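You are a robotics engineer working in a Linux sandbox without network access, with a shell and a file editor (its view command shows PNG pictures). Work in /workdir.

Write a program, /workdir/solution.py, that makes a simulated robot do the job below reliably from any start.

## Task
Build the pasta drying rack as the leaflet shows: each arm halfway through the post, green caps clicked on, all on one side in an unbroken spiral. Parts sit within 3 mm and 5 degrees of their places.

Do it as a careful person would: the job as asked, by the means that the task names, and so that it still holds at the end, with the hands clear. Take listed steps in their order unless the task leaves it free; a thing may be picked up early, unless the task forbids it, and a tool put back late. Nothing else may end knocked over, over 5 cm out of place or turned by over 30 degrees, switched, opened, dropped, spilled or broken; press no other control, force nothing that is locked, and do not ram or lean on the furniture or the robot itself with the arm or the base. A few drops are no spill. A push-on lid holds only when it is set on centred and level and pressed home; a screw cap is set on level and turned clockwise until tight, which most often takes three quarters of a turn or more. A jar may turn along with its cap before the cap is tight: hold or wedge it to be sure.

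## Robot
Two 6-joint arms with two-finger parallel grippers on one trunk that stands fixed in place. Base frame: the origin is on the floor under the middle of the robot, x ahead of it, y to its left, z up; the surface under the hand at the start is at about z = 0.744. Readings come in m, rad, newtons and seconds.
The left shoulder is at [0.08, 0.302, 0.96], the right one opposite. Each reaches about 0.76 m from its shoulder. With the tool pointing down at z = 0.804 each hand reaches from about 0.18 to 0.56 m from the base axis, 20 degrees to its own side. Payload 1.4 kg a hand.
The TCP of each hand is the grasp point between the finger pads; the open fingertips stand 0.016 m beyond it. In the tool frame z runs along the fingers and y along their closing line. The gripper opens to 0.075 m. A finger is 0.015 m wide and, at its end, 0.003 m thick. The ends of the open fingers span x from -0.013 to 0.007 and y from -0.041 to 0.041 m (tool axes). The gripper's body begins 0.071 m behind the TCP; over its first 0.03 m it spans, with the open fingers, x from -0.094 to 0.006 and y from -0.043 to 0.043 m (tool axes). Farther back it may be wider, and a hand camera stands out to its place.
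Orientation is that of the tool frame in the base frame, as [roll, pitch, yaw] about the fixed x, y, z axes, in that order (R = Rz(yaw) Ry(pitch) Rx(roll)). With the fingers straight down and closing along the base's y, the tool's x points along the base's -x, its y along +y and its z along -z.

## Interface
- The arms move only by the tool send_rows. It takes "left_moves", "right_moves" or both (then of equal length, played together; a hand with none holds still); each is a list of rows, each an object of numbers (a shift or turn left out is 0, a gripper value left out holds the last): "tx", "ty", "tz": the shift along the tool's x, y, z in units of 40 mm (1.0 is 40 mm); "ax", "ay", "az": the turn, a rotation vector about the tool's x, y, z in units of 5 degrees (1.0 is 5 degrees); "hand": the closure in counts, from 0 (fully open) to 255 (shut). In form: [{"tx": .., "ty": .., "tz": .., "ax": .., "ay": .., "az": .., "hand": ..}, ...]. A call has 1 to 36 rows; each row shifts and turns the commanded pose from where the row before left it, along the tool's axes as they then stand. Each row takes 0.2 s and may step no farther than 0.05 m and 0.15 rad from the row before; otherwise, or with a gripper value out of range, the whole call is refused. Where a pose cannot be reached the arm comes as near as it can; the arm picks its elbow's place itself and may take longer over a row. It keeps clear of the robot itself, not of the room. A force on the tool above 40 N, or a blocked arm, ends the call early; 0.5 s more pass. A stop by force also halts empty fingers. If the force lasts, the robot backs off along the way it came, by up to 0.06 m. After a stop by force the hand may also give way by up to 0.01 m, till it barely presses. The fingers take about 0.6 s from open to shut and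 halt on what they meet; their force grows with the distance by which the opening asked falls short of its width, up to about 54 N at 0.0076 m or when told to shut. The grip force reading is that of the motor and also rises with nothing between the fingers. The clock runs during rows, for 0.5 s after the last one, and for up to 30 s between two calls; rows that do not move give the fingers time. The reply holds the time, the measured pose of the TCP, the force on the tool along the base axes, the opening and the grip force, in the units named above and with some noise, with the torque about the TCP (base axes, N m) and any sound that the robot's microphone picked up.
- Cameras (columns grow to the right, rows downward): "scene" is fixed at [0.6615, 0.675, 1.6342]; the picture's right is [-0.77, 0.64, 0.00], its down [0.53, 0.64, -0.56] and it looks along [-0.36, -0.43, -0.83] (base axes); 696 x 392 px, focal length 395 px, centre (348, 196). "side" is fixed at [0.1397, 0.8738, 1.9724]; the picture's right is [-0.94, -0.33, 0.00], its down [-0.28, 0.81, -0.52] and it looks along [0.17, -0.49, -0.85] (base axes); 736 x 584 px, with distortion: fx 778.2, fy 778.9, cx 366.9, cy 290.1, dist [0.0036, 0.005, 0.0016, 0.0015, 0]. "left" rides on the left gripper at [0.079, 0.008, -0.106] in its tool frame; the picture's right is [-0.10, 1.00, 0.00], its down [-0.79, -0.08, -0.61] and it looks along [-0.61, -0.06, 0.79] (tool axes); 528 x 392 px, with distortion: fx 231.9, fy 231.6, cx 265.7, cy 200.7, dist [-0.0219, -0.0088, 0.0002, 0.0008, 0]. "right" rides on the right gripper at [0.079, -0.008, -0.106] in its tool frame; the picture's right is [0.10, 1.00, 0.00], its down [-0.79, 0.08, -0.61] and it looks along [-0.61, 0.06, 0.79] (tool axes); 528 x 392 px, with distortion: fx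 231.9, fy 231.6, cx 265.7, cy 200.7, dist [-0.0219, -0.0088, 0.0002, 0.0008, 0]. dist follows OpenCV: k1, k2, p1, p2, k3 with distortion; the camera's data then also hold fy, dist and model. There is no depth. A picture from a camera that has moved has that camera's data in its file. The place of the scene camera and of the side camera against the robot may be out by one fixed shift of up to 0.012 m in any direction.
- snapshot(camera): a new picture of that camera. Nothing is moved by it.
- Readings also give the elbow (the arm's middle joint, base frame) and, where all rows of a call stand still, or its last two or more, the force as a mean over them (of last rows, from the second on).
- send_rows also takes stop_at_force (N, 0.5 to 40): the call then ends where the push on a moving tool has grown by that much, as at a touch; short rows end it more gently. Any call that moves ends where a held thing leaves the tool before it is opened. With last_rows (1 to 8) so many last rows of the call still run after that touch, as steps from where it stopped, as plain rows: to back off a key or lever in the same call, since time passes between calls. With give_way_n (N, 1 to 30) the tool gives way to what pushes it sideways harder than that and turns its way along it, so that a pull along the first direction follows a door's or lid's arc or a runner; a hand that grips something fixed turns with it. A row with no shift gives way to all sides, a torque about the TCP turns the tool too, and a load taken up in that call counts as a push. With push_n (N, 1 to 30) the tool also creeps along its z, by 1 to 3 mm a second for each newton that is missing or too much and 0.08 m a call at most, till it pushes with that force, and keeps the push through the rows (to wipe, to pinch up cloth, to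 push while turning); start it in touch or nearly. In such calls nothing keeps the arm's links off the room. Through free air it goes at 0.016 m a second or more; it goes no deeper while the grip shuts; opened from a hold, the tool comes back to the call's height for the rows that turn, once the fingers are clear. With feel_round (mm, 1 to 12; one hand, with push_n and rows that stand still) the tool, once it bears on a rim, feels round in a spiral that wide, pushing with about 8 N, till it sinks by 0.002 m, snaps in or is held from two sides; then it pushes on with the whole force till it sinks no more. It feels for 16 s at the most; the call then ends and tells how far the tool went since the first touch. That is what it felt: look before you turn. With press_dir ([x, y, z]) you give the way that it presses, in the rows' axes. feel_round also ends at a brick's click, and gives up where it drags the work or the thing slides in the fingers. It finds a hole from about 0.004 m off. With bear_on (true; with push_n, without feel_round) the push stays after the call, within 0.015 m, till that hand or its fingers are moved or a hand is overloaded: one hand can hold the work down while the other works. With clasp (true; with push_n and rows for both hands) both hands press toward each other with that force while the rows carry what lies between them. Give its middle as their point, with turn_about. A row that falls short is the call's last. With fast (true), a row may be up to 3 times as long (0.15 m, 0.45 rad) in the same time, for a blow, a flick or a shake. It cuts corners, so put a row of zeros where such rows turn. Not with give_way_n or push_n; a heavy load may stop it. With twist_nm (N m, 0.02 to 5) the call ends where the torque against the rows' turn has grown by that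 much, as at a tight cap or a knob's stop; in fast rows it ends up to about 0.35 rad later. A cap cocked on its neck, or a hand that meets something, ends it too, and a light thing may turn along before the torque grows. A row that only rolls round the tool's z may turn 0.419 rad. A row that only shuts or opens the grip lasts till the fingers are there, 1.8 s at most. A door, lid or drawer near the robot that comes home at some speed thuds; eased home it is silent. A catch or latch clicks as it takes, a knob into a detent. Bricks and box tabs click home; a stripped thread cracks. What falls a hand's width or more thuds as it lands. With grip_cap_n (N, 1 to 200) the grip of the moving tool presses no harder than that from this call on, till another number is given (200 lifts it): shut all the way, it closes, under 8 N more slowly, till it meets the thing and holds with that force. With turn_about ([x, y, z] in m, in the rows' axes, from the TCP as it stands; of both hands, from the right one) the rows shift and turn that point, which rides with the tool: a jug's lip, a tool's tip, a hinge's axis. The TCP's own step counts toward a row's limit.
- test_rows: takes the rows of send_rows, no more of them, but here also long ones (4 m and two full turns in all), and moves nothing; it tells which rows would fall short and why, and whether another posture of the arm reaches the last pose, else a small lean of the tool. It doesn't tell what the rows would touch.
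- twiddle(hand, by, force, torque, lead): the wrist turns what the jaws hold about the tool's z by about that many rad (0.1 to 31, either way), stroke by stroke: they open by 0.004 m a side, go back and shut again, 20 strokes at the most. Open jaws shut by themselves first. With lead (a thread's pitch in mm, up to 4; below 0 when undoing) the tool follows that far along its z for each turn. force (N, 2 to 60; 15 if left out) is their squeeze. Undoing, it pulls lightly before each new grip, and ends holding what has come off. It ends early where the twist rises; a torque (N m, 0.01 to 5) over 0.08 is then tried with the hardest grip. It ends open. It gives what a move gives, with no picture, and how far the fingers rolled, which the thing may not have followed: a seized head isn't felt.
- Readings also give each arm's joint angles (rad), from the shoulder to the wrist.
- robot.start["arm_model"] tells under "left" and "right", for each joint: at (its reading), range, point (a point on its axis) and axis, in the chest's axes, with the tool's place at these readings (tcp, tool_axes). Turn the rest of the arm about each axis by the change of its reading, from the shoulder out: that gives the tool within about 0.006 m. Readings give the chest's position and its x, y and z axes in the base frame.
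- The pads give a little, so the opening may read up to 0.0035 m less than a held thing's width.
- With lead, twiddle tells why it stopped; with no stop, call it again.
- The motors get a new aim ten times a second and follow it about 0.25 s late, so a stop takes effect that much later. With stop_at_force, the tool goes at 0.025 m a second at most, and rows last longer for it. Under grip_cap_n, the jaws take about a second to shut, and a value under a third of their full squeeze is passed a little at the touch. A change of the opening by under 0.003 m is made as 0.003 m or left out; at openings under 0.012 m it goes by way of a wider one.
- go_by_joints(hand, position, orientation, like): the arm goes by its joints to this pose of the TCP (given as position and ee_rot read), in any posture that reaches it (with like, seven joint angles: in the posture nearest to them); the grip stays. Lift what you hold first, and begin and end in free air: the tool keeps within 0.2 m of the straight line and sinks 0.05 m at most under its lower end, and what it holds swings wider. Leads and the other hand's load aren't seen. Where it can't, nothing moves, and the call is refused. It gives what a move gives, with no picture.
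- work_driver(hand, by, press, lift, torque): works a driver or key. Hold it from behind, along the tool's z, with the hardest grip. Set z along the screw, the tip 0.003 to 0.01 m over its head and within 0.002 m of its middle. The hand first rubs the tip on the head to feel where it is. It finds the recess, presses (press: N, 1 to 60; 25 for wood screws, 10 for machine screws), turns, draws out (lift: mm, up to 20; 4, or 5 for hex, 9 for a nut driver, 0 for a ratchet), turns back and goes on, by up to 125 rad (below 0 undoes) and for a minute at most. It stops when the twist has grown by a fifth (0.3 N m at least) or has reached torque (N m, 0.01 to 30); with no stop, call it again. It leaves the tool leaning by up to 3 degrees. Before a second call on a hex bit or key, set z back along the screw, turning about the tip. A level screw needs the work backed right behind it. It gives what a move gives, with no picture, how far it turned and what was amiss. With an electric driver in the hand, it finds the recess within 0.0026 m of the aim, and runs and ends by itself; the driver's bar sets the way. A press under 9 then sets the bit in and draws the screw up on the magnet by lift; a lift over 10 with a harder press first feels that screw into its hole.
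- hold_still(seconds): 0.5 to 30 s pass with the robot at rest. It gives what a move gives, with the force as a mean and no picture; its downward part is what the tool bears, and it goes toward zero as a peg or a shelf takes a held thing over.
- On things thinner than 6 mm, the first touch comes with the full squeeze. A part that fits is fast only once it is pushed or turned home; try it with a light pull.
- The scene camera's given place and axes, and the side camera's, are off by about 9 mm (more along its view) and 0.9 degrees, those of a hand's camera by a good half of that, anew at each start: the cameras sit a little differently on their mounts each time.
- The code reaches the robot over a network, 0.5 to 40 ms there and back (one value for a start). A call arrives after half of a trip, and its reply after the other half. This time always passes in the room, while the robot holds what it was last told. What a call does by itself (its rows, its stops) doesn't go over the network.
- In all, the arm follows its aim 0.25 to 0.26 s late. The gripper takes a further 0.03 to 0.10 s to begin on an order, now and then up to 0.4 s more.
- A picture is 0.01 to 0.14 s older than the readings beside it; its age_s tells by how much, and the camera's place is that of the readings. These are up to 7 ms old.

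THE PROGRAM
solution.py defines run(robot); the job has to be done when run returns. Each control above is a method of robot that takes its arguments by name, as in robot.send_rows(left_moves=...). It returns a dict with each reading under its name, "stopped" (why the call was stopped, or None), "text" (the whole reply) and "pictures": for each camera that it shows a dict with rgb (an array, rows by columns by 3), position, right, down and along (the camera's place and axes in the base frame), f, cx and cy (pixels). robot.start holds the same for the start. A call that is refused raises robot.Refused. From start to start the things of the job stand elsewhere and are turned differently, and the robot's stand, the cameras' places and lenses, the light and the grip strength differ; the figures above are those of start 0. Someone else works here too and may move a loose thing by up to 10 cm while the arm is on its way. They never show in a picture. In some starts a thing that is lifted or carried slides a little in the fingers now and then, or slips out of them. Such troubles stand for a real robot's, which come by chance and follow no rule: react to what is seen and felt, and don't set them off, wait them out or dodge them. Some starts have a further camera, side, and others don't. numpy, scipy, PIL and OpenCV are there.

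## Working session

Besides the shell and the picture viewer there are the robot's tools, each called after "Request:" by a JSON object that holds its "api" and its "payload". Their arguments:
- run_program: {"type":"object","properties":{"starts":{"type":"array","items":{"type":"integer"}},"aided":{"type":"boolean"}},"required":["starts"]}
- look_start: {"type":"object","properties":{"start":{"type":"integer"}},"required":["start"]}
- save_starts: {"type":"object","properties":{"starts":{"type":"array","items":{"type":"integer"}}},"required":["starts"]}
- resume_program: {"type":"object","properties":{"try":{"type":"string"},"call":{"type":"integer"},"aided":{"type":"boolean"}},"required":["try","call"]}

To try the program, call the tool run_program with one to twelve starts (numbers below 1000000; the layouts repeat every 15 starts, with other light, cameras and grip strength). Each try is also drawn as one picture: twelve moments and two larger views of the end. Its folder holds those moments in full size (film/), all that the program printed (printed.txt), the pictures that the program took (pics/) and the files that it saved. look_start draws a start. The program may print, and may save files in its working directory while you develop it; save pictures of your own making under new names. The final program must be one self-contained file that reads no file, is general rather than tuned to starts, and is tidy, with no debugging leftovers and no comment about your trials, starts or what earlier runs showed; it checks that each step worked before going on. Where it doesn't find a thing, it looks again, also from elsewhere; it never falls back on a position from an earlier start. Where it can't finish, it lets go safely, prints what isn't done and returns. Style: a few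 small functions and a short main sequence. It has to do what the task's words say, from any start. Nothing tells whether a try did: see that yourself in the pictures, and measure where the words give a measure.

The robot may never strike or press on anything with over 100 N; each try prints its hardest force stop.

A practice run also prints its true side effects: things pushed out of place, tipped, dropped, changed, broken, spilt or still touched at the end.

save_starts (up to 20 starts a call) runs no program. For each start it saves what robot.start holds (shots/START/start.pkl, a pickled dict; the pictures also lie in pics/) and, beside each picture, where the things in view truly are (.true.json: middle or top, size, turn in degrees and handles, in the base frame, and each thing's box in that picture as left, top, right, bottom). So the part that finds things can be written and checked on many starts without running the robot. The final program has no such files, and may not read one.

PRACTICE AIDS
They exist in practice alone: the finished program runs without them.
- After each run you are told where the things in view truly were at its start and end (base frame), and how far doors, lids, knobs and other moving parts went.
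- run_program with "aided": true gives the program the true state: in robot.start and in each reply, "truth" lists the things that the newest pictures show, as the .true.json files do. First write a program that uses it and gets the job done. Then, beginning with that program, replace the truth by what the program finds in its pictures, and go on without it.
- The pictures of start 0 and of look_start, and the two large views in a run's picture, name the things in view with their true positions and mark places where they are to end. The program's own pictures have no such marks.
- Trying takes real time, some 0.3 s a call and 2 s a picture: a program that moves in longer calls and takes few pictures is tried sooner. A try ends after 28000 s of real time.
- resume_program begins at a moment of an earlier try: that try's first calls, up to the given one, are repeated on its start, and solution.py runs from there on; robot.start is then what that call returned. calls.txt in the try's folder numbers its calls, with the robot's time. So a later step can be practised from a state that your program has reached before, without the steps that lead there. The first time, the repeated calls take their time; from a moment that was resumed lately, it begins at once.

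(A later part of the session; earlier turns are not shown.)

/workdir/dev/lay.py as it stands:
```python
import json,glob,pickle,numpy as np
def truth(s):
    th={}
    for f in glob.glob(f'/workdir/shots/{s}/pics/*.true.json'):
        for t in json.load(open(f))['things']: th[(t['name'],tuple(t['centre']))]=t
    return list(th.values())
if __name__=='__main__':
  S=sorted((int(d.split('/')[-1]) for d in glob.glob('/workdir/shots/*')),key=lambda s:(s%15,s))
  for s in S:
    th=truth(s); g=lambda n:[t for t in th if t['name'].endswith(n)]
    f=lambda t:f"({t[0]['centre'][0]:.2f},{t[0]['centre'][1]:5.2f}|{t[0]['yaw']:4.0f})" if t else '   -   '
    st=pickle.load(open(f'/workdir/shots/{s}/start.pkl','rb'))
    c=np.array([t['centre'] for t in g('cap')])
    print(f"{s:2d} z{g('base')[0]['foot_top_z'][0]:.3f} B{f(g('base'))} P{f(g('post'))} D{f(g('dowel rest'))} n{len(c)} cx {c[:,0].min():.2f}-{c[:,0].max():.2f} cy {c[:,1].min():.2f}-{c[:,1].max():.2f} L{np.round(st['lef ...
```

```bash
cd /workdir && cat src/e_find.py src/f_plan.py src/h_survey.py
```

```text
# ---------------------------------------------------------------- finding things on the table

CELL = 0.005
GRID = np.dstack(np.meshgrid(np.arange(0, 1, CELL), np.arange(-0.8, 0.85, CELL), indexing="ij"))
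NOWHERE = pose([-50, 0, 0])


def distance_to(mask):
    return cv2.distanceTransform(np.uint8(~mask), cv2.DIST_L2, 5) * CELL


def grown(mask, metres):
    return distance_to(mask) <= metres


def cells(points):
    index = np.rint((points[..., :2] - GRID[0, 0]) / CELL).astype(int)
    return tuple(np.clip(index, 0, np.array(GRID.shape[:2]) - 1).T)


def footprint(bodies, corner=GRID[0, 0], size=GRID.shape[:2]):
    """The cells that these bodies cover, seen from above."""
    mask = np.zeros(size, np.uint8)
    for shape, T in bodies:
        for solid in shape.solids:
            points = (apply(T, solid.corners)[:, :2] - corner)[:, ::-1] / CELL
            cv2.fillConvexPoly(mask, cv2.convexHull(np.int32(np.rint(points * 8))), 1, shift=3)
    return mask > 0


def hull(mask):
    image = np.uint8(mask)
    return cv2.fillConvexPoly(image, cv2.convexHull(cv2.findNonZero(image)), 1) > 0 if mask.any() else mask


def from_above(world, picture, image, height):
    """A map of a picture laid onto the cells at some height over the table, and the cells that show no known thing."""
    points = np.dstack([GRID, np.full(GRID.shape[:2], world["table"][2, 3] + height)]).reshape(-1, 3)
    eye, pixels = world[picture.camera][:3, 3], picture.project(apply(inv(world[picture.camera]), points))
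    seen = picture.holds(pixels) & (unit(eye - points)[:, 2] > 0.5)
    seen[seen] = ~world.hidden(eye, points[seen]) & ~world.hidden(eye, 2 * points[seen] - eye, (POST, ARM, CAP))
    seen = seen.reshape(GRID.shape[:2])
    return (sample(image, pixels.reshape(GRID.shape)).T * seen.T).T, seen


def peaks(scores, turns):
    """The two best places, from a map of scores for each turn."""
    turn, score, spots = np.argmax(scores, axis=0), np.max(scores, axis=0), []
    while score.max() > 0 and len(spots) < 2:
        cell = np.unravel_index(score.argmax(), score.shape)
        spots.append(pose([*GRID[cell], 0], turns[turn[cell]] * Z))
        score[norm(GRID - GRID[cell], axis=2) < 0.04] = 0
    return spots


def mean_under(values, mask):
    return cv2.filter2D(values, -1, mask / mask.sum(), borderType=cv2.BORDER_CONSTANT)


def likely_spots(materials, seen, bodies, turns):
    """The places where the footprint of these bodies shows in its material, with bare table round it."""
    materials = materials * grown(hull(~grown(materials[..., BLUE] < 0.7, 0.011)), 0.03)[..., None]
    half = int(max(norm(apply(T, shape.points)[:, :2], axis=1).max() for shape, T in bodies) / CELL) + 9
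    scores = []
    for turn in turns:
        inner = footprint([(shape, pose(turn=turn * Z) @ T) for shape, T in bodies], -half * CELL, (2 * half + 1,) * 2)
        filled = mean_under(materials[..., bodies[-1][0].material] + np.float32(0.3) * ~seen, inner)
        bare = mean_under(materials[..., BLUE] + np.float32(0.4) * ~seen, grown(inner, 0.036) & ~grown(inner, 0.016))
        scores.append((filled + 0.6 * bare) * (filled > 0.6) * (bare > 0.3))
    return peaks(scores, turns)


# A guess at where a thing is consists of a spot on the table, the thing's stance there and the doubt about the spot.
HALF_TURN, LYING = np.arange(0, 180, 4) * DEG, pose(turn=np.pi / 2 * Y)
STANDING, ON_ITS_SIDE = pose(CAP_HALF * MM * Z), pose(CAP_RADIUS * MM * Z) @ LYING


def all_round(stance, count):
    return [pose(turn=2 * np.pi * i / count * Z) @ stance for i in range(count)]


def lying(shape, height, roll):
    return all_round(pose(height * MM * Z) @ LYING @ pose(-shape.centre, roll * DEG * Z), 2)


def spot_under(T, point):
    """The spot on the table under a point of a lying rod that has this pose."""
    return pose(apply(T, point) * (X + Y), heading(T[:3, 2]) * Z)


def level_guesses(stances, world, picture, name):
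    """Guesses at a large thing that rests level in one of these stances, with bare table round it."""
    bodies = [(shape, stances[0] @ inv(world[name]) @ T) for shape, T in world.bodies(name).values()]
    low = [(shape, T) for shape, T in bodies if apply(T, shape.centre)[2] < 0.06]
    view = from_above(world, picture, picture.material, np.mean([apply(T, shape.centre)[2] for shape, T in low]))
    return itertools.product(likely_spots(*view, low, HALF_TURN), stances, [spread((12, 12, 0), 4 * Z)])


def cap_guesses(stances, world, picture, name):
    """Guesses at a cap in one of these stances, on the table or on the base."""
    floor = BASE_THICK * MM * footprint([(BASE, world["base"])])
    materials, seen = from_above(world, picture, picture.material, floor + CAP_HALF * MM)
    materials[..., BLUE] += materials[..., WOOD] * grown(footprint(world.bodies("table").values()), 0.02)
    spots = likely_spots(materials, seen, [(world.frames[name].shape, STANDING)], [0])
    return [(raised(spot, floor[cells(spot[:3, 3])]), stance, spread((12, 12, 0), 20 * Z * (stance is not STANDING)))
            for spot in spots for stance in stances]


def rod_guesses(terrain, former_poses, world, picture, name):
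    """Guesses at a rod that may lie across other things: where it was, and streaks paler than the wood beside them."""
    shape, paleness = world.frames[name].shape, picture.light[..., 1] * picture.material[..., WOOD]
    radius, rolls = (POST_RADIUS, (0, 90)) if name == "post" else (ARM_RADIUS, (0,))
    index, doubt = (GRID - GRID[0, 0])[..., ::-1] / CELL, spread((20, 6, 7), (0, 3, 3))
    if name in former_poses:
        former = inv(world["table"]) @ former_poses[name]
        yield spot_under(former, shape.centre), inv(spot_under(former, shape.centre)) @ former, doubt / 2
    for height in radius + np.array([2, 20, 38]):
        view, scores = from_above(world, picture, paleness, height * MM)[0], []
        for turn in HALF_TURN:
            across = np.array([np.cos(turn), -np.sin(turn)]) * (radius + 5) * MM / CELL
            streak = 1 - (np.maximum(sample(view, index + across), sample(view, index - across)) + 0.02) / (view + 0.02)
            line = footprint([(ARM, pose(turn=turn * Z) @ LYING)], -30 * CELL, (61, 61))
            scores.append(mean_under(streak.clip(0, 0.3), line) * (terrain.bare & (terrain.inland > 0.025)) - 0.04)
        stances = [stance for roll in rolls for stance in lying(shape, height, roll)]
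        yield from itertools.product(peaks(scores, HALF_TURN), stances, [doubt])


def find(world, picture, name, guesses, needed, former=None):
    """Tries the guesses at a thing in a picture; the farther from any former pose, the better it has to show."""
    cleared, parts, best = world.copy(), world.parts(name), None
    cleared.put(name, "table", NOWHERE)
    for spot, stance, doubt in guesses(cleared, picture, name):
        trial = cleared.copy()
        share = try_guess(trial, picture, name, spot, stance, doubt)
        share -= 0 if former is None else 0.3 * norm(spot[:2, 3] - former[:2, 3])
        LOG('   find', name, spot[:2, 3], round(share, 2))  # DEV
        if share > needed and not doubles_another(trial, picture, name):
            best, needed = (trial, spot, doubt), share
    if best is None:
        return False
    (trial, spot, doubt), settled = best, world.copy()
    settled.put(name, "table", trial.frames[name].local)
    settled.loosen(name, doubt * [8, 8, 1, 1, 1, 8], about=settled["table"] @ spot)
    as_seen = settled[picture.camera] @ inv(trial[picture.camera]) @ trial[name]
    settled.constrain(name, picture.camera, as_seen, spread(8, 4), as_seen)
    if max(fit(settled, picture, parts, breadths=(0.5, 0.2)).values(), default=0) <= 0.6:
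        return False
    world.become(settled)
    return True


def doubles_another(world, picture, name):
    """Whether much of a thing lies on the lines of sight to others of its kind."""
    eye, shape, others = world[picture.camera][:3, 3], world.frames[name].shape, world.copy()
    others.put(name, None, NOWHERE)
    core = apply(world[name], np.linspace(*np.quantile(shape.points[:, 2], [0, 1]), 12)[1:-1, None] * Z)
    return np.mean(others.hidden(eye, 2 * core - eye, [shape])) > 0.45


def try_guess(world, picture, name, spot, stance, doubt):
    """Puts a thing where a guess has it and fits it to a picture; tells how well it shows."""
    world.put(name, "table", spot @ stance)
    world.loosen(name, doubt, about=world["table"] @ spot)
    return shown(world, picture, world.parts(name), fit(world, picture, world.parts(name)))


def shown(world, picture, parts, shares):
    """How well some parts fit a picture, going by their shares, by how much of them is in view and by their marks."""
    return np.mean([shares.get(part, 0) * min(1, 1.25 * in_view(world, picture, part))
                    + 0.1 * marks_shown(world, picture, part) for part in parts])


def marks_shown(world, picture, name):
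    """How clearly a part shows that it lies this way round, from -1 to 1."""
    if name in CAPS:
        return cap_end_shown(world, picture, name)
    if name == "post":
        return np.clip(1.5 * max(holes_shown(world, picture, roll) for roll in range(0, 180, 10)), -1, 1)
    return (thick_end(world, picture, name, -129) - thick_end(world, picture, name, 121)) / 2 if name in ARMS else 0


def cap_end_shown(world, picture, cap):
    """How clearly the end of a cap that faces the camera is dark, if it is the mouth, or even, if it is not."""
    to_camera = inv(world[picture.camera]) @ world[cap]
    facing, ring = -unit(to_camera[:3, 3]) @ to_camera[:3, 2], np.array([T[:3, 0] for T in all_round(pose(), 12)])
    end = np.sign(facing) * CAP_HALF * Z
    pixels = [picture.project(apply(to_camera, (end + radius * ring) * MM)) for radius in (2.5, 8)]
    middle, rim = np.median(sample(picture.light, np.array(pixels))[..., 1], axis=1)
    return facing * np.clip((middle / (rim + 1e-3) - 0.78) / 0.2, -1, 1)


def thick_end(world, picture, arm, along):
    """How clearly an arm shows a head so far along it, from -1 to 1."""
    camera, centres = world[picture.camera], apply(world[arm], np.outer([along, 0.83 * along], MM * Z))
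    sight = unit(camera[:3, 3] - centres[0])
    points = centres[:, None] + np.outer(np.arange(-14, 15) * MM, unit(np.cross(world[arm][:3, 2], sight)))
    pixels = picture.project(apply(inv(camera), points.reshape(-1, 3)))
    if not picture.holds(pixels).all() or world.hidden(camera[:3, 3], centres + 0.02 * sight).any():
        return 0
    end, shaft = sample(picture.material, pixels.reshape(2, -1, 2))[..., WOOD].sum(1)
    return np.clip((end - shaft) / 3.5 - 1, -1, 1) * (5 < shaft < 20)


def in_view(world, picture, name):
    """The share of a thing's outline that lies in the picture and is not covered by other things."""
    camera, others = world[picture.camera], world.copy()
    others.put(name, None, NOWHERE)
    points = apply(world[name], world.frames[name].shape.outline(apply(inv(world[name]), camera[:3, 3]))[::4, 0])
    return np.mean(picture.holds(picture.project(apply(inv(camera), points))) & ~others.hidden(camera[:3, 3], points))


class Terrain:
    """Where the table is bare, and how high unknown things may stand where it is not."""

    def __init__(self):
        self.bare = np.zeros(GRID.shape[:2], bool)
        self.inland = self.height = np.zeros(GRID.shape[:2])

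    def add(self, world, picture):
        blue = from_above(world, picture, picture.material, 0)[0][..., BLUE] > 0.5
        self.bare |= grown(~grown(~blue, 0.006), 0.006)
        self.bare |= grown(footprint(world.bodies("table").values()), 0.015)
        _, patches, stats, _ = cv2.connectedComponentsWithStats(np.uint8(self.bare))
        table = hull(patches == 1 + stats[1:, cv2.CC_STAT_AREA].argmax())
        self.inland = distance_to(~table)
        unknown = grown(distance_to(self.bare | ~np.maximum.accumulate(table, axis=0)) > 0.011, 0.009)
        height = leaning_back(unknown, table)
        self.height = np.maximum(*(cv2.dilate(height - less, cv2.getStructuringElement(cv2.MORPH_ELLIPSE, (size, size)))
                                   for less, size in ((0, 7), (0.035, 13))))


def leaning_back(unknown, table):
    """The heights of things on these cells, if they lean away from the table's near edge as the leaflet does."""
    distance = norm(GRID, axis=2)
    inward = unit(GRID[table & (distance < distance[table].min() + 0.03)].mean(0))
    ahead = [unknown[cells(GRID - way * inward)].T for way in np.arange(0, 0.145, CELL)]
    return 1.9 * CELL * np.logical_and.accumulate(ahead).sum(0)
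# ---------------------------------------------------------------- keeping clear

LEVERS = np.array([0.55, 0.55, 0.45, 0.3, 0.25, 0.2])
ROOMY = 0.04


def leeway(q):
    """The angle that the tightest joint has left; it counts for less where it hardly moves the tool."""
    left = np.minimum(q - JOINT_MIN, JOINT_MAX - q)
    left[2] *= min(1, 0.25 + 0.6 * abs(q[2] - JOINT_MIN[2]))
    left[[3, 5]] *= min(1, 2.5 * np.cos(q[4]) ** 2 + 0.3)
    return left.min()


def span(a, b):
    """Roughly how far hand and load travel between two sets of joint angles."""
    return norm((a - b) * LEVERS, axis=-1)


class Group:
    """Bodies that are tested for their distance from others together."""

    def __init__(self, bodies):
        self.bodies = [(shape, inv(T), apply(T, shape.centre)) for shape, T in bodies]
        self.points = [apply(T, shape.points) for shape, T in bodies]
        self.centres = np.array([centre for _, _, centre in self.bodies]).reshape(-1, 3)
        self.radii = np.array([shape.radius for shape, _ in bodies])

    def gap(self, other, limit):
        near = norm(self.centres[:, None] - other.centres, axis=2) < self.radii[:, None] + other.radii + limit
        for first, second, pairs in ((self, other, near), (other, self, near.T)):
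            for i in np.flatnonzero(pairs.any(1)):
                shape, to_body, _ = first.bodies[i]
                points = apply(to_body, np.vstack(list(itertools.compress(second.points, pairs[i]))))
                limit = min(solid.distance(points, limit) for solid in shape.solids)
        return limit


class Space:
    """The room that one arm has, with what it holds, among everything else."""

    def __init__(self, limb, terrain, width=None, without=(), world=None, reserved=()):
        world = (world or limb.world).copy()
        open_fingers(world, limb.hand, limb.width if width is None else width)
        bodies = {name: body for name, body in world.bodies().items() if name not in without}
        riders = [name for name in bodies if world.rides_on(name, limb.hand)]
        others = [name for name in bodies if not world.rides_on(name, limb.hand + " foot")]
        scene = list(world.bodies("table")) + world.parts()
        self.limb, self.ground = limb, terrain.height + world["table"][2, 3]
        self.riders = [(bodies[name][0], inv(world[limb.hand]) @ bodies[name][1]) for name in riders]
        self.things = Group([bodies[name] for name in others if name in scene])
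< truncated lines 289-344 >
            if trees[0][-1][-1] is trees[1][-1][-1]:
                return shortened(trees[0][-1] + trees[1][-1][::-1], reach)
        raise Setback(f"the {self.limb.hand} arm finds no clear way")


def shortened(path, reach):
    """Cuts the corners of a path wherever the way is clear."""
    for _ in range(2):
        rest = [a + (b - a) * share for a, b in zip(path, path[1:]) for share in (0.33, 0.67, 1) if span(a, b) > 0]
        path = path[:1]
        while rest:
            far = next(i for i in reversed(range(len(rest))) if i == 0 or reach(path[-1], rest[i]) is rest[i])
            path, rest = path + [rest[far]], rest[far + 1:]
        path.reverse()
    return path
# ---------------------------------------------------------------- the survey

AS_LAID_OUT = {"arm rest": functools.partial(level_guesses, all_round(pose(), 2)),
               "base": functools.partial(level_guesses, all_round(pose(BASE_THICK * MM * Z), 4)),
               "post": functools.partial(level_guesses, lying(POST, 33, 90)),
               **dict.fromkeys(CAPS, functools.partial(cap_guesses, [STANDING]))}
CAP_STANCES = [STANDING, STANDING @ pose(turn=np.pi * X), *all_round(ON_ITS_SIDE, 18)]
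SIDE = {LEFT: 1, RIGHT: -1}
PARKING = [(20, 0.23, 1.06, 76), (25, 0.33, 1.1, 50), (25, 0.37, 1.1, 60)]
LOOKOUTS = [(0, 0.27, 1.08, 72), (-25, 0.4, 1.1, 60), (10, 0.42, 1.08, 62), (-40, 0.3, 1.04, 80),
            (30, 0.28, 1.04, 80), (-10, 0.48, 1.02, 66)]


def lookout(hand, outward, reach, height, pitch):
    """A tool pose high over the table, turned outward from straight ahead."""
    yaw = SIDE[hand] * outward * DEG
    at = FOOT[hand][:3, 3] * (X + Y) + [reach * np.cos(yaw), reach * np.sin(yaw), height]
    return tool_pose(at, yaw, pitch * DEG)


def park(rig, *hands):
    """Takes hands out of the way, to the first place that has room for them and what they hold."""
    for hand in hands:
        space, places = rig.space(hand), [lookout(hand, *place) for place in PARKING + LOOKOUTS]
        rig.travel(hand, next((T for T in places if space.merit(T) > 0.003), places[0]))


def missing(world, names):
    return [name for name in names if world[name][0, 3] < -1]


def need(world, names):
    if missing(world, names):
        raise Setback("not found: " + ", ".join(missing(world, names)))


def at_hand(world, names):
    """Those of some like parts whose places are known; there has to be one."""
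    known = [name for name in names if not missing(world, [name])]
    need(world, known or names)
    return known


def loose_things(rig):
    """The things that are neither held nor built in, each with a function that guesses where it may have got to."""
    anyhow = {**AS_LAID_OUT,
              **dict.fromkeys(["post", *ARMS], functools.partial(rod_guesses, rig.terrain, rig.taken_from)),
              **dict.fromkeys(CAPS, functools.partial(cap_guesses, [STANDING, *all_round(ON_ITS_SIDE, 5)]))}
    return {name: guesses for name, guesses in anyhow.items()
            if rig.world.frames[name].parent in ("table", "arm rest") and rig.world.parts(name)}


def review(rig, picture, shares, name, guesses):
    """Forgets a thing that is plainly not where it was, and seeks a better place for one that shows only poorly."""
    world, parts = rig.world, rig.world.parts(name)
    share = np.median([shares.get(part, 1) + 0.1 * marks_shown(world, picture, part) for part in parts])
    if share > 0.92 or missing(world, [name]):
        return
    steep, visible = unit(world[picture.camera][:3, 3] - world[name][:3, 3])[2] > 0.6, in_view(world, picture, parts[0])
    if share < 0.4 and steep and visible > 0.7:
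        LOG('   forget', name)  # DEV
        world.put(name, "table", NOWHERE)
    elif name in rig.doubtful.difference(CAPS):
        second = world.copy()
        found = find(second, picture, name, guesses, max(share + 0.05, 0.78, 1.45 - visible), rig.taken_from.get(name))
        if found and not agree(world[parts[-1]], second[parts[-1]], 0.1):
            LOG('   flip', name, share, 1)  # DEV
            world.become(second)


def review_slide(world, picture, rod):
    """Takes in that a rod has slid in its hole or the fingers, if it shows better and no less of it shows that way."""
    before = slid_to_fit(world, picture, rod, 0)[0]
    share, slid = slid_to_fit(world, picture, rod, 40)
    as_much = share * in_view(slid, picture, rod) > 0.9 * before * in_view(world, picture, rod)
    if as_much and share > max(before + 0.1, 0.7):
        LOG('   slid', rod, share, offset(world[rod], slid[rod])[2] / MM)  # DEV
        world.become(slid)


def agree(A, B, length):
    """Whether two poses have the same z axis, so far to either side."""
    return all(norm(apply(A - B, end * length * Z)) < 0.015 for end in (-1, 1))


def study(rig, picture, wanted):
    """Sets a picture's camera by the things already known, then looks in it for the missing ones."""
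    world = rig.world
    shares = fit(world, picture, world.parts())
    camera_set = max(shares.values(), default=0) >= 0.5
    for name in filter(world.parts, wanted if camera_set else ()):
        review(rig, picture, shares, name, wanted[name])
    for cap, double in itertools.combinations(CAPS, 2):
        if double in wanted and agree(world[cap], world[double], 0):
            world.put(double, "table", NOWHERE)
    for name in missing(world, wanted):
        if name not in world.on("arm rest") + missing(world, CAPS)[1:]:
            rig.doubtful.add(name)
            needed = 0.75 if name in ARMS else 0.7
            camera_set |= find(world, picture, name, wanted[name], needed, rig.taken_from.get(name))
    if "post" in rig.taken_from and missing(world, ["post"]):
        find_post_in_socket(world, picture)
    if shares.get("post", 0) >= 0.5 and not rig.threaded and world.frames["post"].parent not in HANDS:
        roll_post_to_its_holes(world, picture)
    if camera_set:
        for arm in rig.threaded.values():
            if rig.doubtful.intersection(world.parts(arm)):
                review_slide(world, picture, arm)
        rig.terrain.add(world, picture)


def survey(rig, wanted, least_views=0):
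    """Looks from more and more places until the wanted things are found."""
    park(rig, *HANDS)
    for camera in sorted(rig.casts, key=lambda camera: (camera in HANDS, camera)):
        study(rig, rig.picture(camera), wanted)
    for count, (place, hand) in enumerate(itertools.product(LOOKOUTS, HANDS)):
        if count >= least_views and not missing(rig.world, wanted):
            return
        if rig.space(hand).merit(lookout(hand, *place)) > 0.01:
            rig.travel(hand, lookout(hand, *place))
            study(rig, rig.picture(hand), wanted)


def close_views(rig, name, points, distances):
    """Pictures of a thing from two sides and from above, taken by the nearer hand as far as it can."""
    views = []
    for hand in sorted(HANDS, key=lambda hand: norm(rig.world[name][:3, 3] - FOOT[hand][:3, 3])):
        with contextlib.suppress(NoWay):
            for pitches in [(40, 55), (40, 55), (70, 85)][len(views):]:
                views.append(rig.look_from(hand, name, points, distances, pitches, views))
                yield rig.picture(hand)
        park(rig, hand)


def examine_cap(rig, cap):
    """Finds out whether a cap stands, as is likely unless it has fallen, or is upside down or lies, and which way."""
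    world, doubt, scores = rig.world, spread((6, 6, 1.5), 7 * Z), np.zeros(len(CAP_STANCES))
    spot = pose(world.frames[cap].local[:3, 3] - CAP_HALF * MM * Z)
    for picture in close_views(rig, cap, [0 * Z], (0.16, 0.19, 0.24, 0.3)):
        fit(world, picture, [name for name in world.parts() if name not in rig.doubtful])
        scores += [try_guess(world.copy(), picture, cap, spot, stance, doubt) - 0.4 for stance in CAP_STANCES]
        scores[0] += 0.03 if cap in rig.fallen else 0.13
        LOG('   stance', cap, scores.argmax(), np.int32(scores * 100))  # DEV
    world.put(cap, "table", spot @ CAP_STANCES[scores.argmax()] if scores.max() >= 0 else NOWHERE)
    world.loosen(cap, doubt / 2, about=pose(world[cap][:3, 3]))


def examine_rod(rig, name):
    """Finds out just how a rod lies, and forgets it if it does not show from close by."""
    world, middle, score = rig.world, rig.world.frames[name].shape.centre, 0
    for picture in close_views(rig, name, [middle - 0.12 * Z, middle + 0.12 * Z], (0.24, 0.3)):
        world.loosen(name, spread(3, 1))
        study(rig, picture, {name: loose_things(rig)[name]})
        score += fit(world.copy(), picture, [name]).get(name, 0) - 0.65
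        LOG('   rod', name, round(score, 2))  # DEV
    if score < 0:
        rig.lose(name)


def examine_ends(rig, name):
    """Finds out which way round the rods of a thing lie; while that is in doubt, closer pictures are taken."""
    world, doubt, scores = rig.world, spread((8, 8, 0), 2 * Z), np.zeros(2)
    place, rod = world.frames[name].local, world.parts(name)[len(world.parts(name)) // 2]
    spot, middle = pose(apply(place, world.frames[name].shape.centre) * (X + Y)), world.frames[rod].shape.centre
    stances = all_round(inv(spot) @ place, 2)
    closer = close_views(rig, rod, [middle - 0.16 * Z, middle + 0.16 * Z], (0.3, 0.36))
    for picture in itertools.chain(map(rig.picture, rig.casts), closer):
        shares = np.array([try_guess(world.copy(), picture, name, spot, stance, doubt) for stance in stances])
        scores += shares * (shares.max() > 0.6)
        LOG('   ends', name, picture.camera, np.int32(shares * 100))  # DEV
        if np.ptp(scores) > 0.3:
            break
    if scores.argmax():
        world.put(name, "table", spot @ stances[1])
        world.loosen(name, doubt, about=world["table"] @ spot)
    fit(world, picture, world.parts())


def still_threaded(rig, arm):
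    """Whether the pictures that show the post also show an arm in it; while that is in doubt, closer ones are taken."""
    world, score, closer = rig.world, 0, close_views(rig, arm, [-0.12 * Z, 0.12 * Z], (0.24, 0.3))
    for picture in itertools.chain(map(rig.picture, rig.casts), closer):
        if fit(world, picture, world.parts()).get("post", 0) >= 0.5 and in_view(world, picture, arm) > 0.5:
            score += slid_to_fit(world, picture, arm, 40)[0] - 0.5
            LOG('   threaded', arm, round(score, 2))  # DEV
        if score > 0.55:
            break
    return score >= 0


def look_again(rig, least_views=0):
    """Finds whatever has fallen or been moved, and looks closely at how it lies."""
    world = rig.world
    world.unsettle(set(world.parts("table")) - set(missing(world, world.parts())), 2)
    rig.doubtful.add("base")
    survey(rig, loose_things(rig), least_views)
    for k, arm in list(rig.threaded.items()):
        if arm in rig.doubtful and not world.on(arm) and not still_threaded(rig, arm):
            world.frames[rig.threaded.pop(k)].seat = None
            rig.lose(arm)
            survey(rig, loose_things(rig))
    for name in sorted(rig.doubtful):
        if name != "base" and name in world.on("table") and not missing(world, [name]):
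            park(rig, *HANDS)
            (examine_cap if name in CAPS else examine_rod)(rig, name)
        rig.doubtful.remove(name)
    need(world, ["base", "post"])
    if "post" in world.on("base") and not rig.threaded:
        stand_post(world, seated_quarter(world))
```

```bash
cd /workdir && ls dev; ls runs | tail -30; ls runs/052_start109513; cat dev/mock.py; cat dev/mc.py
```

```text
__pycache__
acc.py
all.sh
at.sh
build.py
cal.py
callof.py
calls.py
cfg.py
cfg_drop.py
cfg_flip.py
cfg_miss.py
cfg_rim.py
chk.py
dabs.py
e
ed.py
fitkin.py
geo.py
harness.py
kin.py
last.py
lay.py
lay2.py
lint.py
log.sh
mc.py
mock.py
moved.py
ov.py
pics.py
rep.sh
rep2.sh
sheet.py
sheet2.py
sheet3.py
slips.py
sol.py
t1.py
t10.py
t100.py
t101.py
t102.py
t11.py
t110.py
t111.py
t12.py
t13.py
t14.py
t15.py
t16.py
t17.py
t18.py
t19.py
t2.py
t20.py
t21.py
t22.py
t23.py
t24.py
t25.py
t26.py
t27.py
t3.py
t30.py
t31.py
t32.py
t33.py
t34.py
t35.py
t36.py
t37.py
t38.py
t39.py
t4.py
t40.py
t41.py
t41.sh
t42.py
t43.py
t5.py
t50.py
t51.py
t52.py
t53.py
t54.py
t55.py
t56.py
t57.py
t58.py
t59.py
t6.py
t60.py
t61.py
t62.py
t63.py
t64.py
t65.py
t66.py
t67.py
t7.py
t70.py
t71.py
t72.py
t73.py
t8.py
t9.py
t90.py
t91.py
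t92.py
t93.py
t94.py
view.py
zoom.py
045_start90516
045_start92018
045_start93519
045_start95020
045_start96522
046_start105000
046_start106511
046_start108014
046_start109513
046_start111003
046_start112504
046_start114000
046_start115511
046_start117014
046_start118507
046_start120013
046_start121505
047_start105000
048_start105000
049_start105000
050_start105000
051_start105000
052_start105000
052_start109513
052_start114015
052_start27
052_start61
052_start64
052_start84517
052_start96521
calls.pkl
calls.txt
ck_0_step0.pkl
ck_119_step3.pkl
ck_140_step4.pkl
ck_47_step1.pkl
ck_66_step2.pkl
film
film.png
out.txt
pics
printed.txt
shots.pkl
solution.py
start.pkl
"""kinematics-only dry run of the planning on saved starts: python3 mock.py "[starts]" [v]"""
from cal import *
import cal,types,traceback,harness,os
from lay import truth
sol.TRACE=lambda *a:0
class Fake:
    Refused=RuntimeError
    def __init__(s,st):
        s.start=st; s.aim={h:tool_reading(st,h) for h in HANDS}; s.q={h:joints(FOOT[h],s.aim[h]) for h in HANDS}; s.w=dict.fromkeys(HANDS,.075); s.t=0; s.n=0
    def reply(s,text=''):
        r=dict(stopped=None,text=text,time_s=s.t); s.n+=1
        for h in HANDS:
            T=link_poses(FOOT[h],s.q[h])[-1]; r[h+'_position']=T[:3,3]; r[h+'_ee_rot']=Rotation.from_matrix(T[:3,:3]).as_euler('xyz'); r[h+'_grip_width']=s.w[h]; r[h+'_joint angles']=s.q[h]; r[h+'_ft_force']=[0,0,0]
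        return r
    def go_by_joints(s,hand,position,orientation,**k): s.aim[hand]=link_poses(FOOT[hand],s.q[hand])[-1]; return s.reply()
    def hold_still(s,seconds): s.t+=seconds; return s.reply()
    def send_rows(s,**kw):
        for h in HANDS:
            for r in kw.get(h+'_moves',[]):
                v=np.array([r.get(k,0) for k in('tx','ty','tz','ax','ay','az')])*np.repeat([.04,5*DEG],3); assert norm(v[:3])<.05 and norm(v[3:])<.15,v
                s.aim[h]=s.aim[h]@pose(v[:3],v[3:]); a=joints(FOOT[h],s.aim[h]); s.q[h]=np.clip(s.q[h],a-STICTION,a+STICTION); s.t+=.2
                if 'hand' in r: s.w[h]=.075*(1-r['hand']/255)
        s.t+=.5; return s.reply('snap' if len(kw)==2 else '')
def make(s):
    if isinstance(s,str):
        import t37; rig,st=t37.load(s,'step1'); rig.terrain.add(rig.world,Picture('scene',st['pictures']['scene'],rig.casts['scene'])); return rig
    st=pickle.load(open(f'/workdir/shots/{s}/start.pkl','rb')); rig=Rig(Fake(st)); w=rig.world; f=f'/workdir/tmp/mock{s}.pkl'
    if not os.path.exists(f):
        for c in ["scene","side","left","right"]*2: study(rig,Picture(c,st['pictures'][c],rig.casts[c]),AS_LAID_OUT)
        for t in truth(s):
            if t['name']=='drying rack post' and missing(w,['post']): w.put('post','table',pose([*t['centre'][:2],0],(t['yaw']+90)*DEG*Z)@lying(POST,33,90)[0])
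        for c,t in zip(CAPS,[t for t in truth(s) if t['name']=='arm end cap']): w.put(c,'table',pose([*t['centre'][:2],.011]))
        rig.terrain.add(w,Picture('scene',st['pictures']['scene'],rig.casts['scene']))
        pickle.dump((harness.wstate(w),rig.terrain.__dict__),open(f,'wb'))
    a,rig.terrain.__dict__=pickle.load(open(f,'rb')); harness.wload(w,a)
    if w['arm 0'][0,2]<0: w.put('arm rest','table',w.frames['arm rest'].local@pose(turn=np.pi*Z)); print('flipped',end=' ')
    rig.terrain.bare|=grown(footprint(w.bodies('table').values()),.045); rig.terrain.add(w,Picture('scene',st['pictures']['scene'],rig.casts['scene']))
    rig.doubtful=set(); return rig
def check(rig,camera,names,moved=1,if_in_view=0):
    if not names or if_in_view: return
    rig.robot.t+=.5; w=rig.world; o=Outline(w,Picture(camera,rig.robot.start['pictures'][camera]),names); w.covariance*=.3
    bad=[n for i,n in enumerate(names) if (o.owners==i).sum()<6]
    if bad: raise Setback(f'unseen {bad} by {camera}')
grip0=Rig.grip
def grip(rig,hand,width):
    grip0(rig,hand,width or (.038 if rig.limbs[hand].width>.06 else .02)); rig.limbs[hand].shut=width==0; return rig.limbs[hand].width
def feel(rig,hand,target,entry,tip,depth,force,views=()):
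    camera=OTHER[hand] if views else hand
    for v in views: rig.travel(camera,v); rig.check(camera,[rig.held(hand),target])
    w=rig.world; rig.check(camera,[rig.held(hand),target]); rig.glide(hand,tool_for(w,hand,rig.held(hand),w[target]@entry@pose(.008*Z)@inv(tip)))
def slid(w,p,n,a):
    w=w.copy(); w.loosen(n,spread(1,0)); return 1,w
def patch():
    Rig.check=check; Rig.grip=grip; sol.feel_in=feel; Limb.strain=lambda *a:0; Rig.picture=lambda *a:0; sol.TRIES=1; sol.slid_to_fit=slid; sol.seen_from_above=lambda rig,arm:rig.world
    keep={}
    def mr(rig,cap,d):
        keep.update({c:rig.world.frames[c].local for c in awkward_caps(rig)}); keep[cap]=pose(d)@keep[cap]
    def sv(rig,*a,**k):
        park(rig,*HANDS)
        while keep: c,T=keep.popitem(); rig.world.put(c,'table',T)
    sol.survey=sv; sol.MOCK_RAKE=mr
if __name__=='__main__':
  patch(); fit0=sol.fit
  for s in eval(sys.argv[1]):
    sol.fit=fit0; sol.LOG=lambda *a:0; t=time.time(); rig=make(s); L=[]; sol.fit=lambda *a,**k:0
    sol.LOG=lambda *a:L.append(a) if a[0].strip() not in('settle','find','centre','centre end','thread','swing','squeeze','post miss','slide') else 0
    try:
        for i,(step,*args) in enumerate(sol.STEPS): L.append(('STEP',i,round(rig.robot.t),round(time.time()-t))); step(rig,*args)
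        res='OK'
    except Setback as e: res=f'step {i} {e} @'+'>'.join(f.name for f in traceback.extract_tb(e.__traceback__)[1:] if f.name not in('persist','best_of','<lambda>'))
    if len(sys.argv)>2: print(' '.join(('\n' if a[0]=='STEP' else '')+' '.join(map(str,a)) for a in L))
    print(s,res,'t',round(rig.robot.t),'n',rig.robot.n,'cpu',round(time.time()-t),*[np.hstack(a[1:]).astype(int) for a in L if a[0]=='spot'],[a[1:] for a in L if a[0]=='ARM'][:1],[a[1] for a in L if a[0]=='turn' and abs(a[1])>5],'rake',sum(a[0]=='rake' for a in L),'over',[a[2][0] for a in L if 'take over' in str(a)],'moved',sum('put down' in str(a) for a in L),'low',[(a[1],a[2][0]) for a in L if 'best' in a[0] and a[2][0]<7],flush=True)
"""mock with random drift of the rack, through persist: python3 mc.py "[starts]" seed0 seeds"""
from mock import *
import mock,io,contextlib
patch(); sol.TRIES=8; fit0=sol.fit; sol.look_again=lambda rig,least_views=0:park(rig,*HANDS)
turn0=sol.centre_and_let_go; slide0=sol.slide_rack
for seed in range(int(sys.argv[2]),int(sys.argv[2])+int(sys.argv[3])):
  for s in eval(sys.argv[1]):
    rng=np.random.default_rng([seed,s if isinstance(s,int) else 1]); sol.fit=fit0; sol.LOG=lambda *a:0; t=time.time(); rig=make(s); sol.fit=lambda *a,**k:0; L=[]
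    sol.LOG=lambda *a:L.append(a) if a[0]=='SETBACK' or 'NO VIEW' in str(a[1:2]) else 0
    bias=rng.normal(0,1.2,2)+[.6,0]
    try:
      with contextlib.redirect_stdout(io.StringIO()):
        for i,(step,*args) in enumerate(sol.STEPS):
            sol.persist(rig,step,*args)
            if i>=3: move_rack(rig.world,np.r_[rng.normal(0,2.5,2)+bias,0]*MM,rng.normal(0,1)*DEG)
        res='OK'
    except Setback as e: res=f'FAIL step {i} {e}'
    except Exception as e: res='CRASH '+traceback.format_exc()[-400:]
    print(s,seed,res,np.int32((rig.world['base'][:2,3]-rig.spot)/MM),'t',round(rig.robot.t),'cpu',round(time.time()-t),[str(a[1])[:50]+str(a[2][-3:]) for a in L][:4],flush=True)
```

```bash
cd /workdir && sed -n 50,110p src/f_plan.py; cat dev/t37.py | head -40; cat dev/all.sh; ls shots | wc -l; grep -n "terrain\|\.ground" src/[g-m]*.py
```

```text
        self.riders = [(bodies[name][0], inv(world[limb.hand]) @ bodies[name][1]) for name in riders]
        self.things = Group([bodies[name] for name in others if name in scene])
        self.robot = Group([bodies[name] for name in others if name not in scene] + list(reserved))

    def swept(self, *poses):
        """The bodies of hand and forearm at these tool poses."""
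        chains = [self.limb.poses(self.limb.angles(T)) for T in poses]
        return [body for *links, tool in chains
                for body in [(shape, tool @ T) for shape, T in self.riders] + list(zip(LINKS, links))[2:4]]

    def above_ground(self, points):
        return (points[:, 2] - self.ground[cells(points)]).min(initial=ROOMY)

    def clearance(self, q):
        """The least distance between the arm at these joint angles and anything else."""
        if leeway(q) < 0:
            return leeway(q) - ROOMY
        *links, tool = self.limb.poses(q)
        hand, links = [(shape, tool @ T) for shape, T in self.riders], list(zip(LINKS, links))
        arm = Group(hand + links[2:4])
        gap = arm.gap(self.things, self.above_ground(np.vstack(arm.points)))
        gap = arm.gap(self.robot, gap + 0.015) - 0.015
        return Group(hand).gap(Group(links[:2]), gap + 0.015) - 0.015

    def merit(self, *poses):
        """How well the arm can take these tool poses; above 0 if it can without touching anything."""
        angles = [self.limb.angles(T) for T in poses]
        slack = 0.15 * min(map(leeway, angles))
        return slack - ROOMY if slack < 0 else min(slack, *map(self.clearance, angles))

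    def route(self, goal):
        """Joint angles to pass on a clear way to the goal, found by growing trees from both ends."""
        ends = np.array([self.limb.q, goal])
        least = np.array([self.clearance(q) for q in ends]) - 0.002
        if least[1] < -0.002:
            raise NoWay(f"the {self.limb.hand} arm has no room where it is to go")

        def reach(a, b):
            share, last = 0.0, a
            while True:
                q = a + (b - a) * share
                gap = self.clearance(q)
                if gap < min(0.02, *(least + 0.06 * span(q, ends))):
                    return last
                if share == 1:
                    return b
                share, last = min(1, share + max(0.8 * gap, 0.006) / max(span(a, b), 1e-6)), q

        trees, random = [[[ends[0]]], [[ends[1]]]], np.random.default_rng(0)
        for tree, end in zip(trees, ends):
            T = self.limb.poses(end)[-1]
            tree += [[end, reach(end, self.limb.angles(out))] for out in (backed(T), raised(T), raised(backed(T)))]
        for turn in range(600):
            target = ends[1] if turn == 0 else np.clip(random.normal(ends[turn % 2], 0.5), JOINT_MIN, JOINT_MAX)
            for tree in trees[::-1 if turn % 2 else 1]:
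                branch = min(tree, key=lambda path: span(path[-1], target))
                target = reach(branch[-1], target)
                tree.append(branch + [target])
            if trees[0][-1][-1] is trees[1][-1][-1]:
                return shortened(trees[0][-1] + trees[1][-1][::-1], reach)
        raise Setback(f"the {self.limb.hand} arm finds no clear way")
from t27 import *
import glob
def load(run,tag):
    ck=pickle.load(open(sorted(glob.glob(f'../runs/{run}/ck_*{tag}.pkl'))[0],'rb')); st=pickle.load(open(f'../runs/{run}/start.pkl','rb'))
    rig=Rig(Fake(st)); harness.wload(rig.world,ck['world']); rig.__dict__.update(ck['rig']); rig.terrain.__dict__.update(ck['terrain'])
    rig.robot=Fake(dict(st,**{k:v for k,v in rig.reply.items() if k!='pictures'}))
    for h in HANDS: rig.limbs[h].__dict__.update(ck[h]); rig.limbs[h].aim_known=False; rig.limbs[h].trim*=0; rig.robot.w[h]=rig.limbs[h].width
    return rig,st
if __name__=='__main__':
    ims=[]; seen=set()
    for d in sorted(glob.glob('../runs/'+sys.argv[1]))[::-1]:
        run=d.split('/')[-1]; s=int(run.split('start')[1])
        if s in seen or not glob.glob(d+'/ck_*step1.pkl'): continue
        seen.add(s); rig,st=load(run,'step1'); rig.terrain.add(rig.world,Picture('scene',st['pictures']['scene'],rig.casts['scene'])); rig.spot=None
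        im=plan_view(rig)[::3,::3].copy(); im[...,2]=np.maximum(np.clip(rig.terrain.height*940,0,255)[::-1,::-1],(im[...,1]>200)*255); cv2.putText(im,str(s),(5,190),0,.6,(0,255,255)); ims.append(im)
    while len(ims)%4: ims.append(ims[0]*0)
    cv2.imwrite('../tmp/a.png',np.vstack([np.hstack(ims[i:i+4]) for i in range(0,len(ims),4)]))
#!/bin/bash
cd /workdir/dev; export OPENBLAS_NUM_THREADS=1
timeout 570 python3 mock.py "${1:-[0,30,1,31,2,32,3,18,4,19,5,35,80,6,21]}" > ../tmp/o1 2>&1 &
timeout 570 python3 mock.py "${2:-[81,7,8,9,10,25,40,11,12,13,28,118,14,29]}" > ../tmp/o2 2>&1; wait; cat ../tmp/o1 ../tmp/o2 | cut -c1-260
95
src/g_rig.py:45:        self.robot, self.reply, self.world, self.terrain = robot, robot.start, World(), Terrain()
src/g_rig.py:140:        return Space(self.limbs[hand], self.terrain, **options)
src/h_survey.py:47:              **dict.fromkeys(["post", *ARMS], functools.partial(rod_guesses, rig.terrain, rig.taken_from)),
src/h_survey.py:109:        rig.terrain.add(world, picture)
src/i_handling.py:232:    busy = grown(footprint(world.bodies("table").values()) | ~rig.terrain.bare, 0.025) | barred
src/j_post.py:156:    room = distance_to(footprint(others) | (rig.terrain.height > 0.025)) - RACK_RADIUS
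src/j_post.py:158:    cost += 8 * np.maximum(0.012 - room, 0) + 8 * np.maximum(0.115 - rig.terrain.inland, 0)
src/j_post.py:159:    LOG('spot', GRID.reshape(-1, 2)[cost.argmin()] / MM, round(room.flat[cost.argmin()] / MM), round(rig.terrain.inland.flat[cost.argmin()] / MM))  # DEV
src/l_caps.py:106:    cramped = grown(rig.terrain.height > 0.02, 0.07) | racks_ground(rig)
src/l_caps.py:163:    free = (room > 0.014) & (rig.terrain.height < 0.02) & (rig.terrain.inland > 0.02)
```

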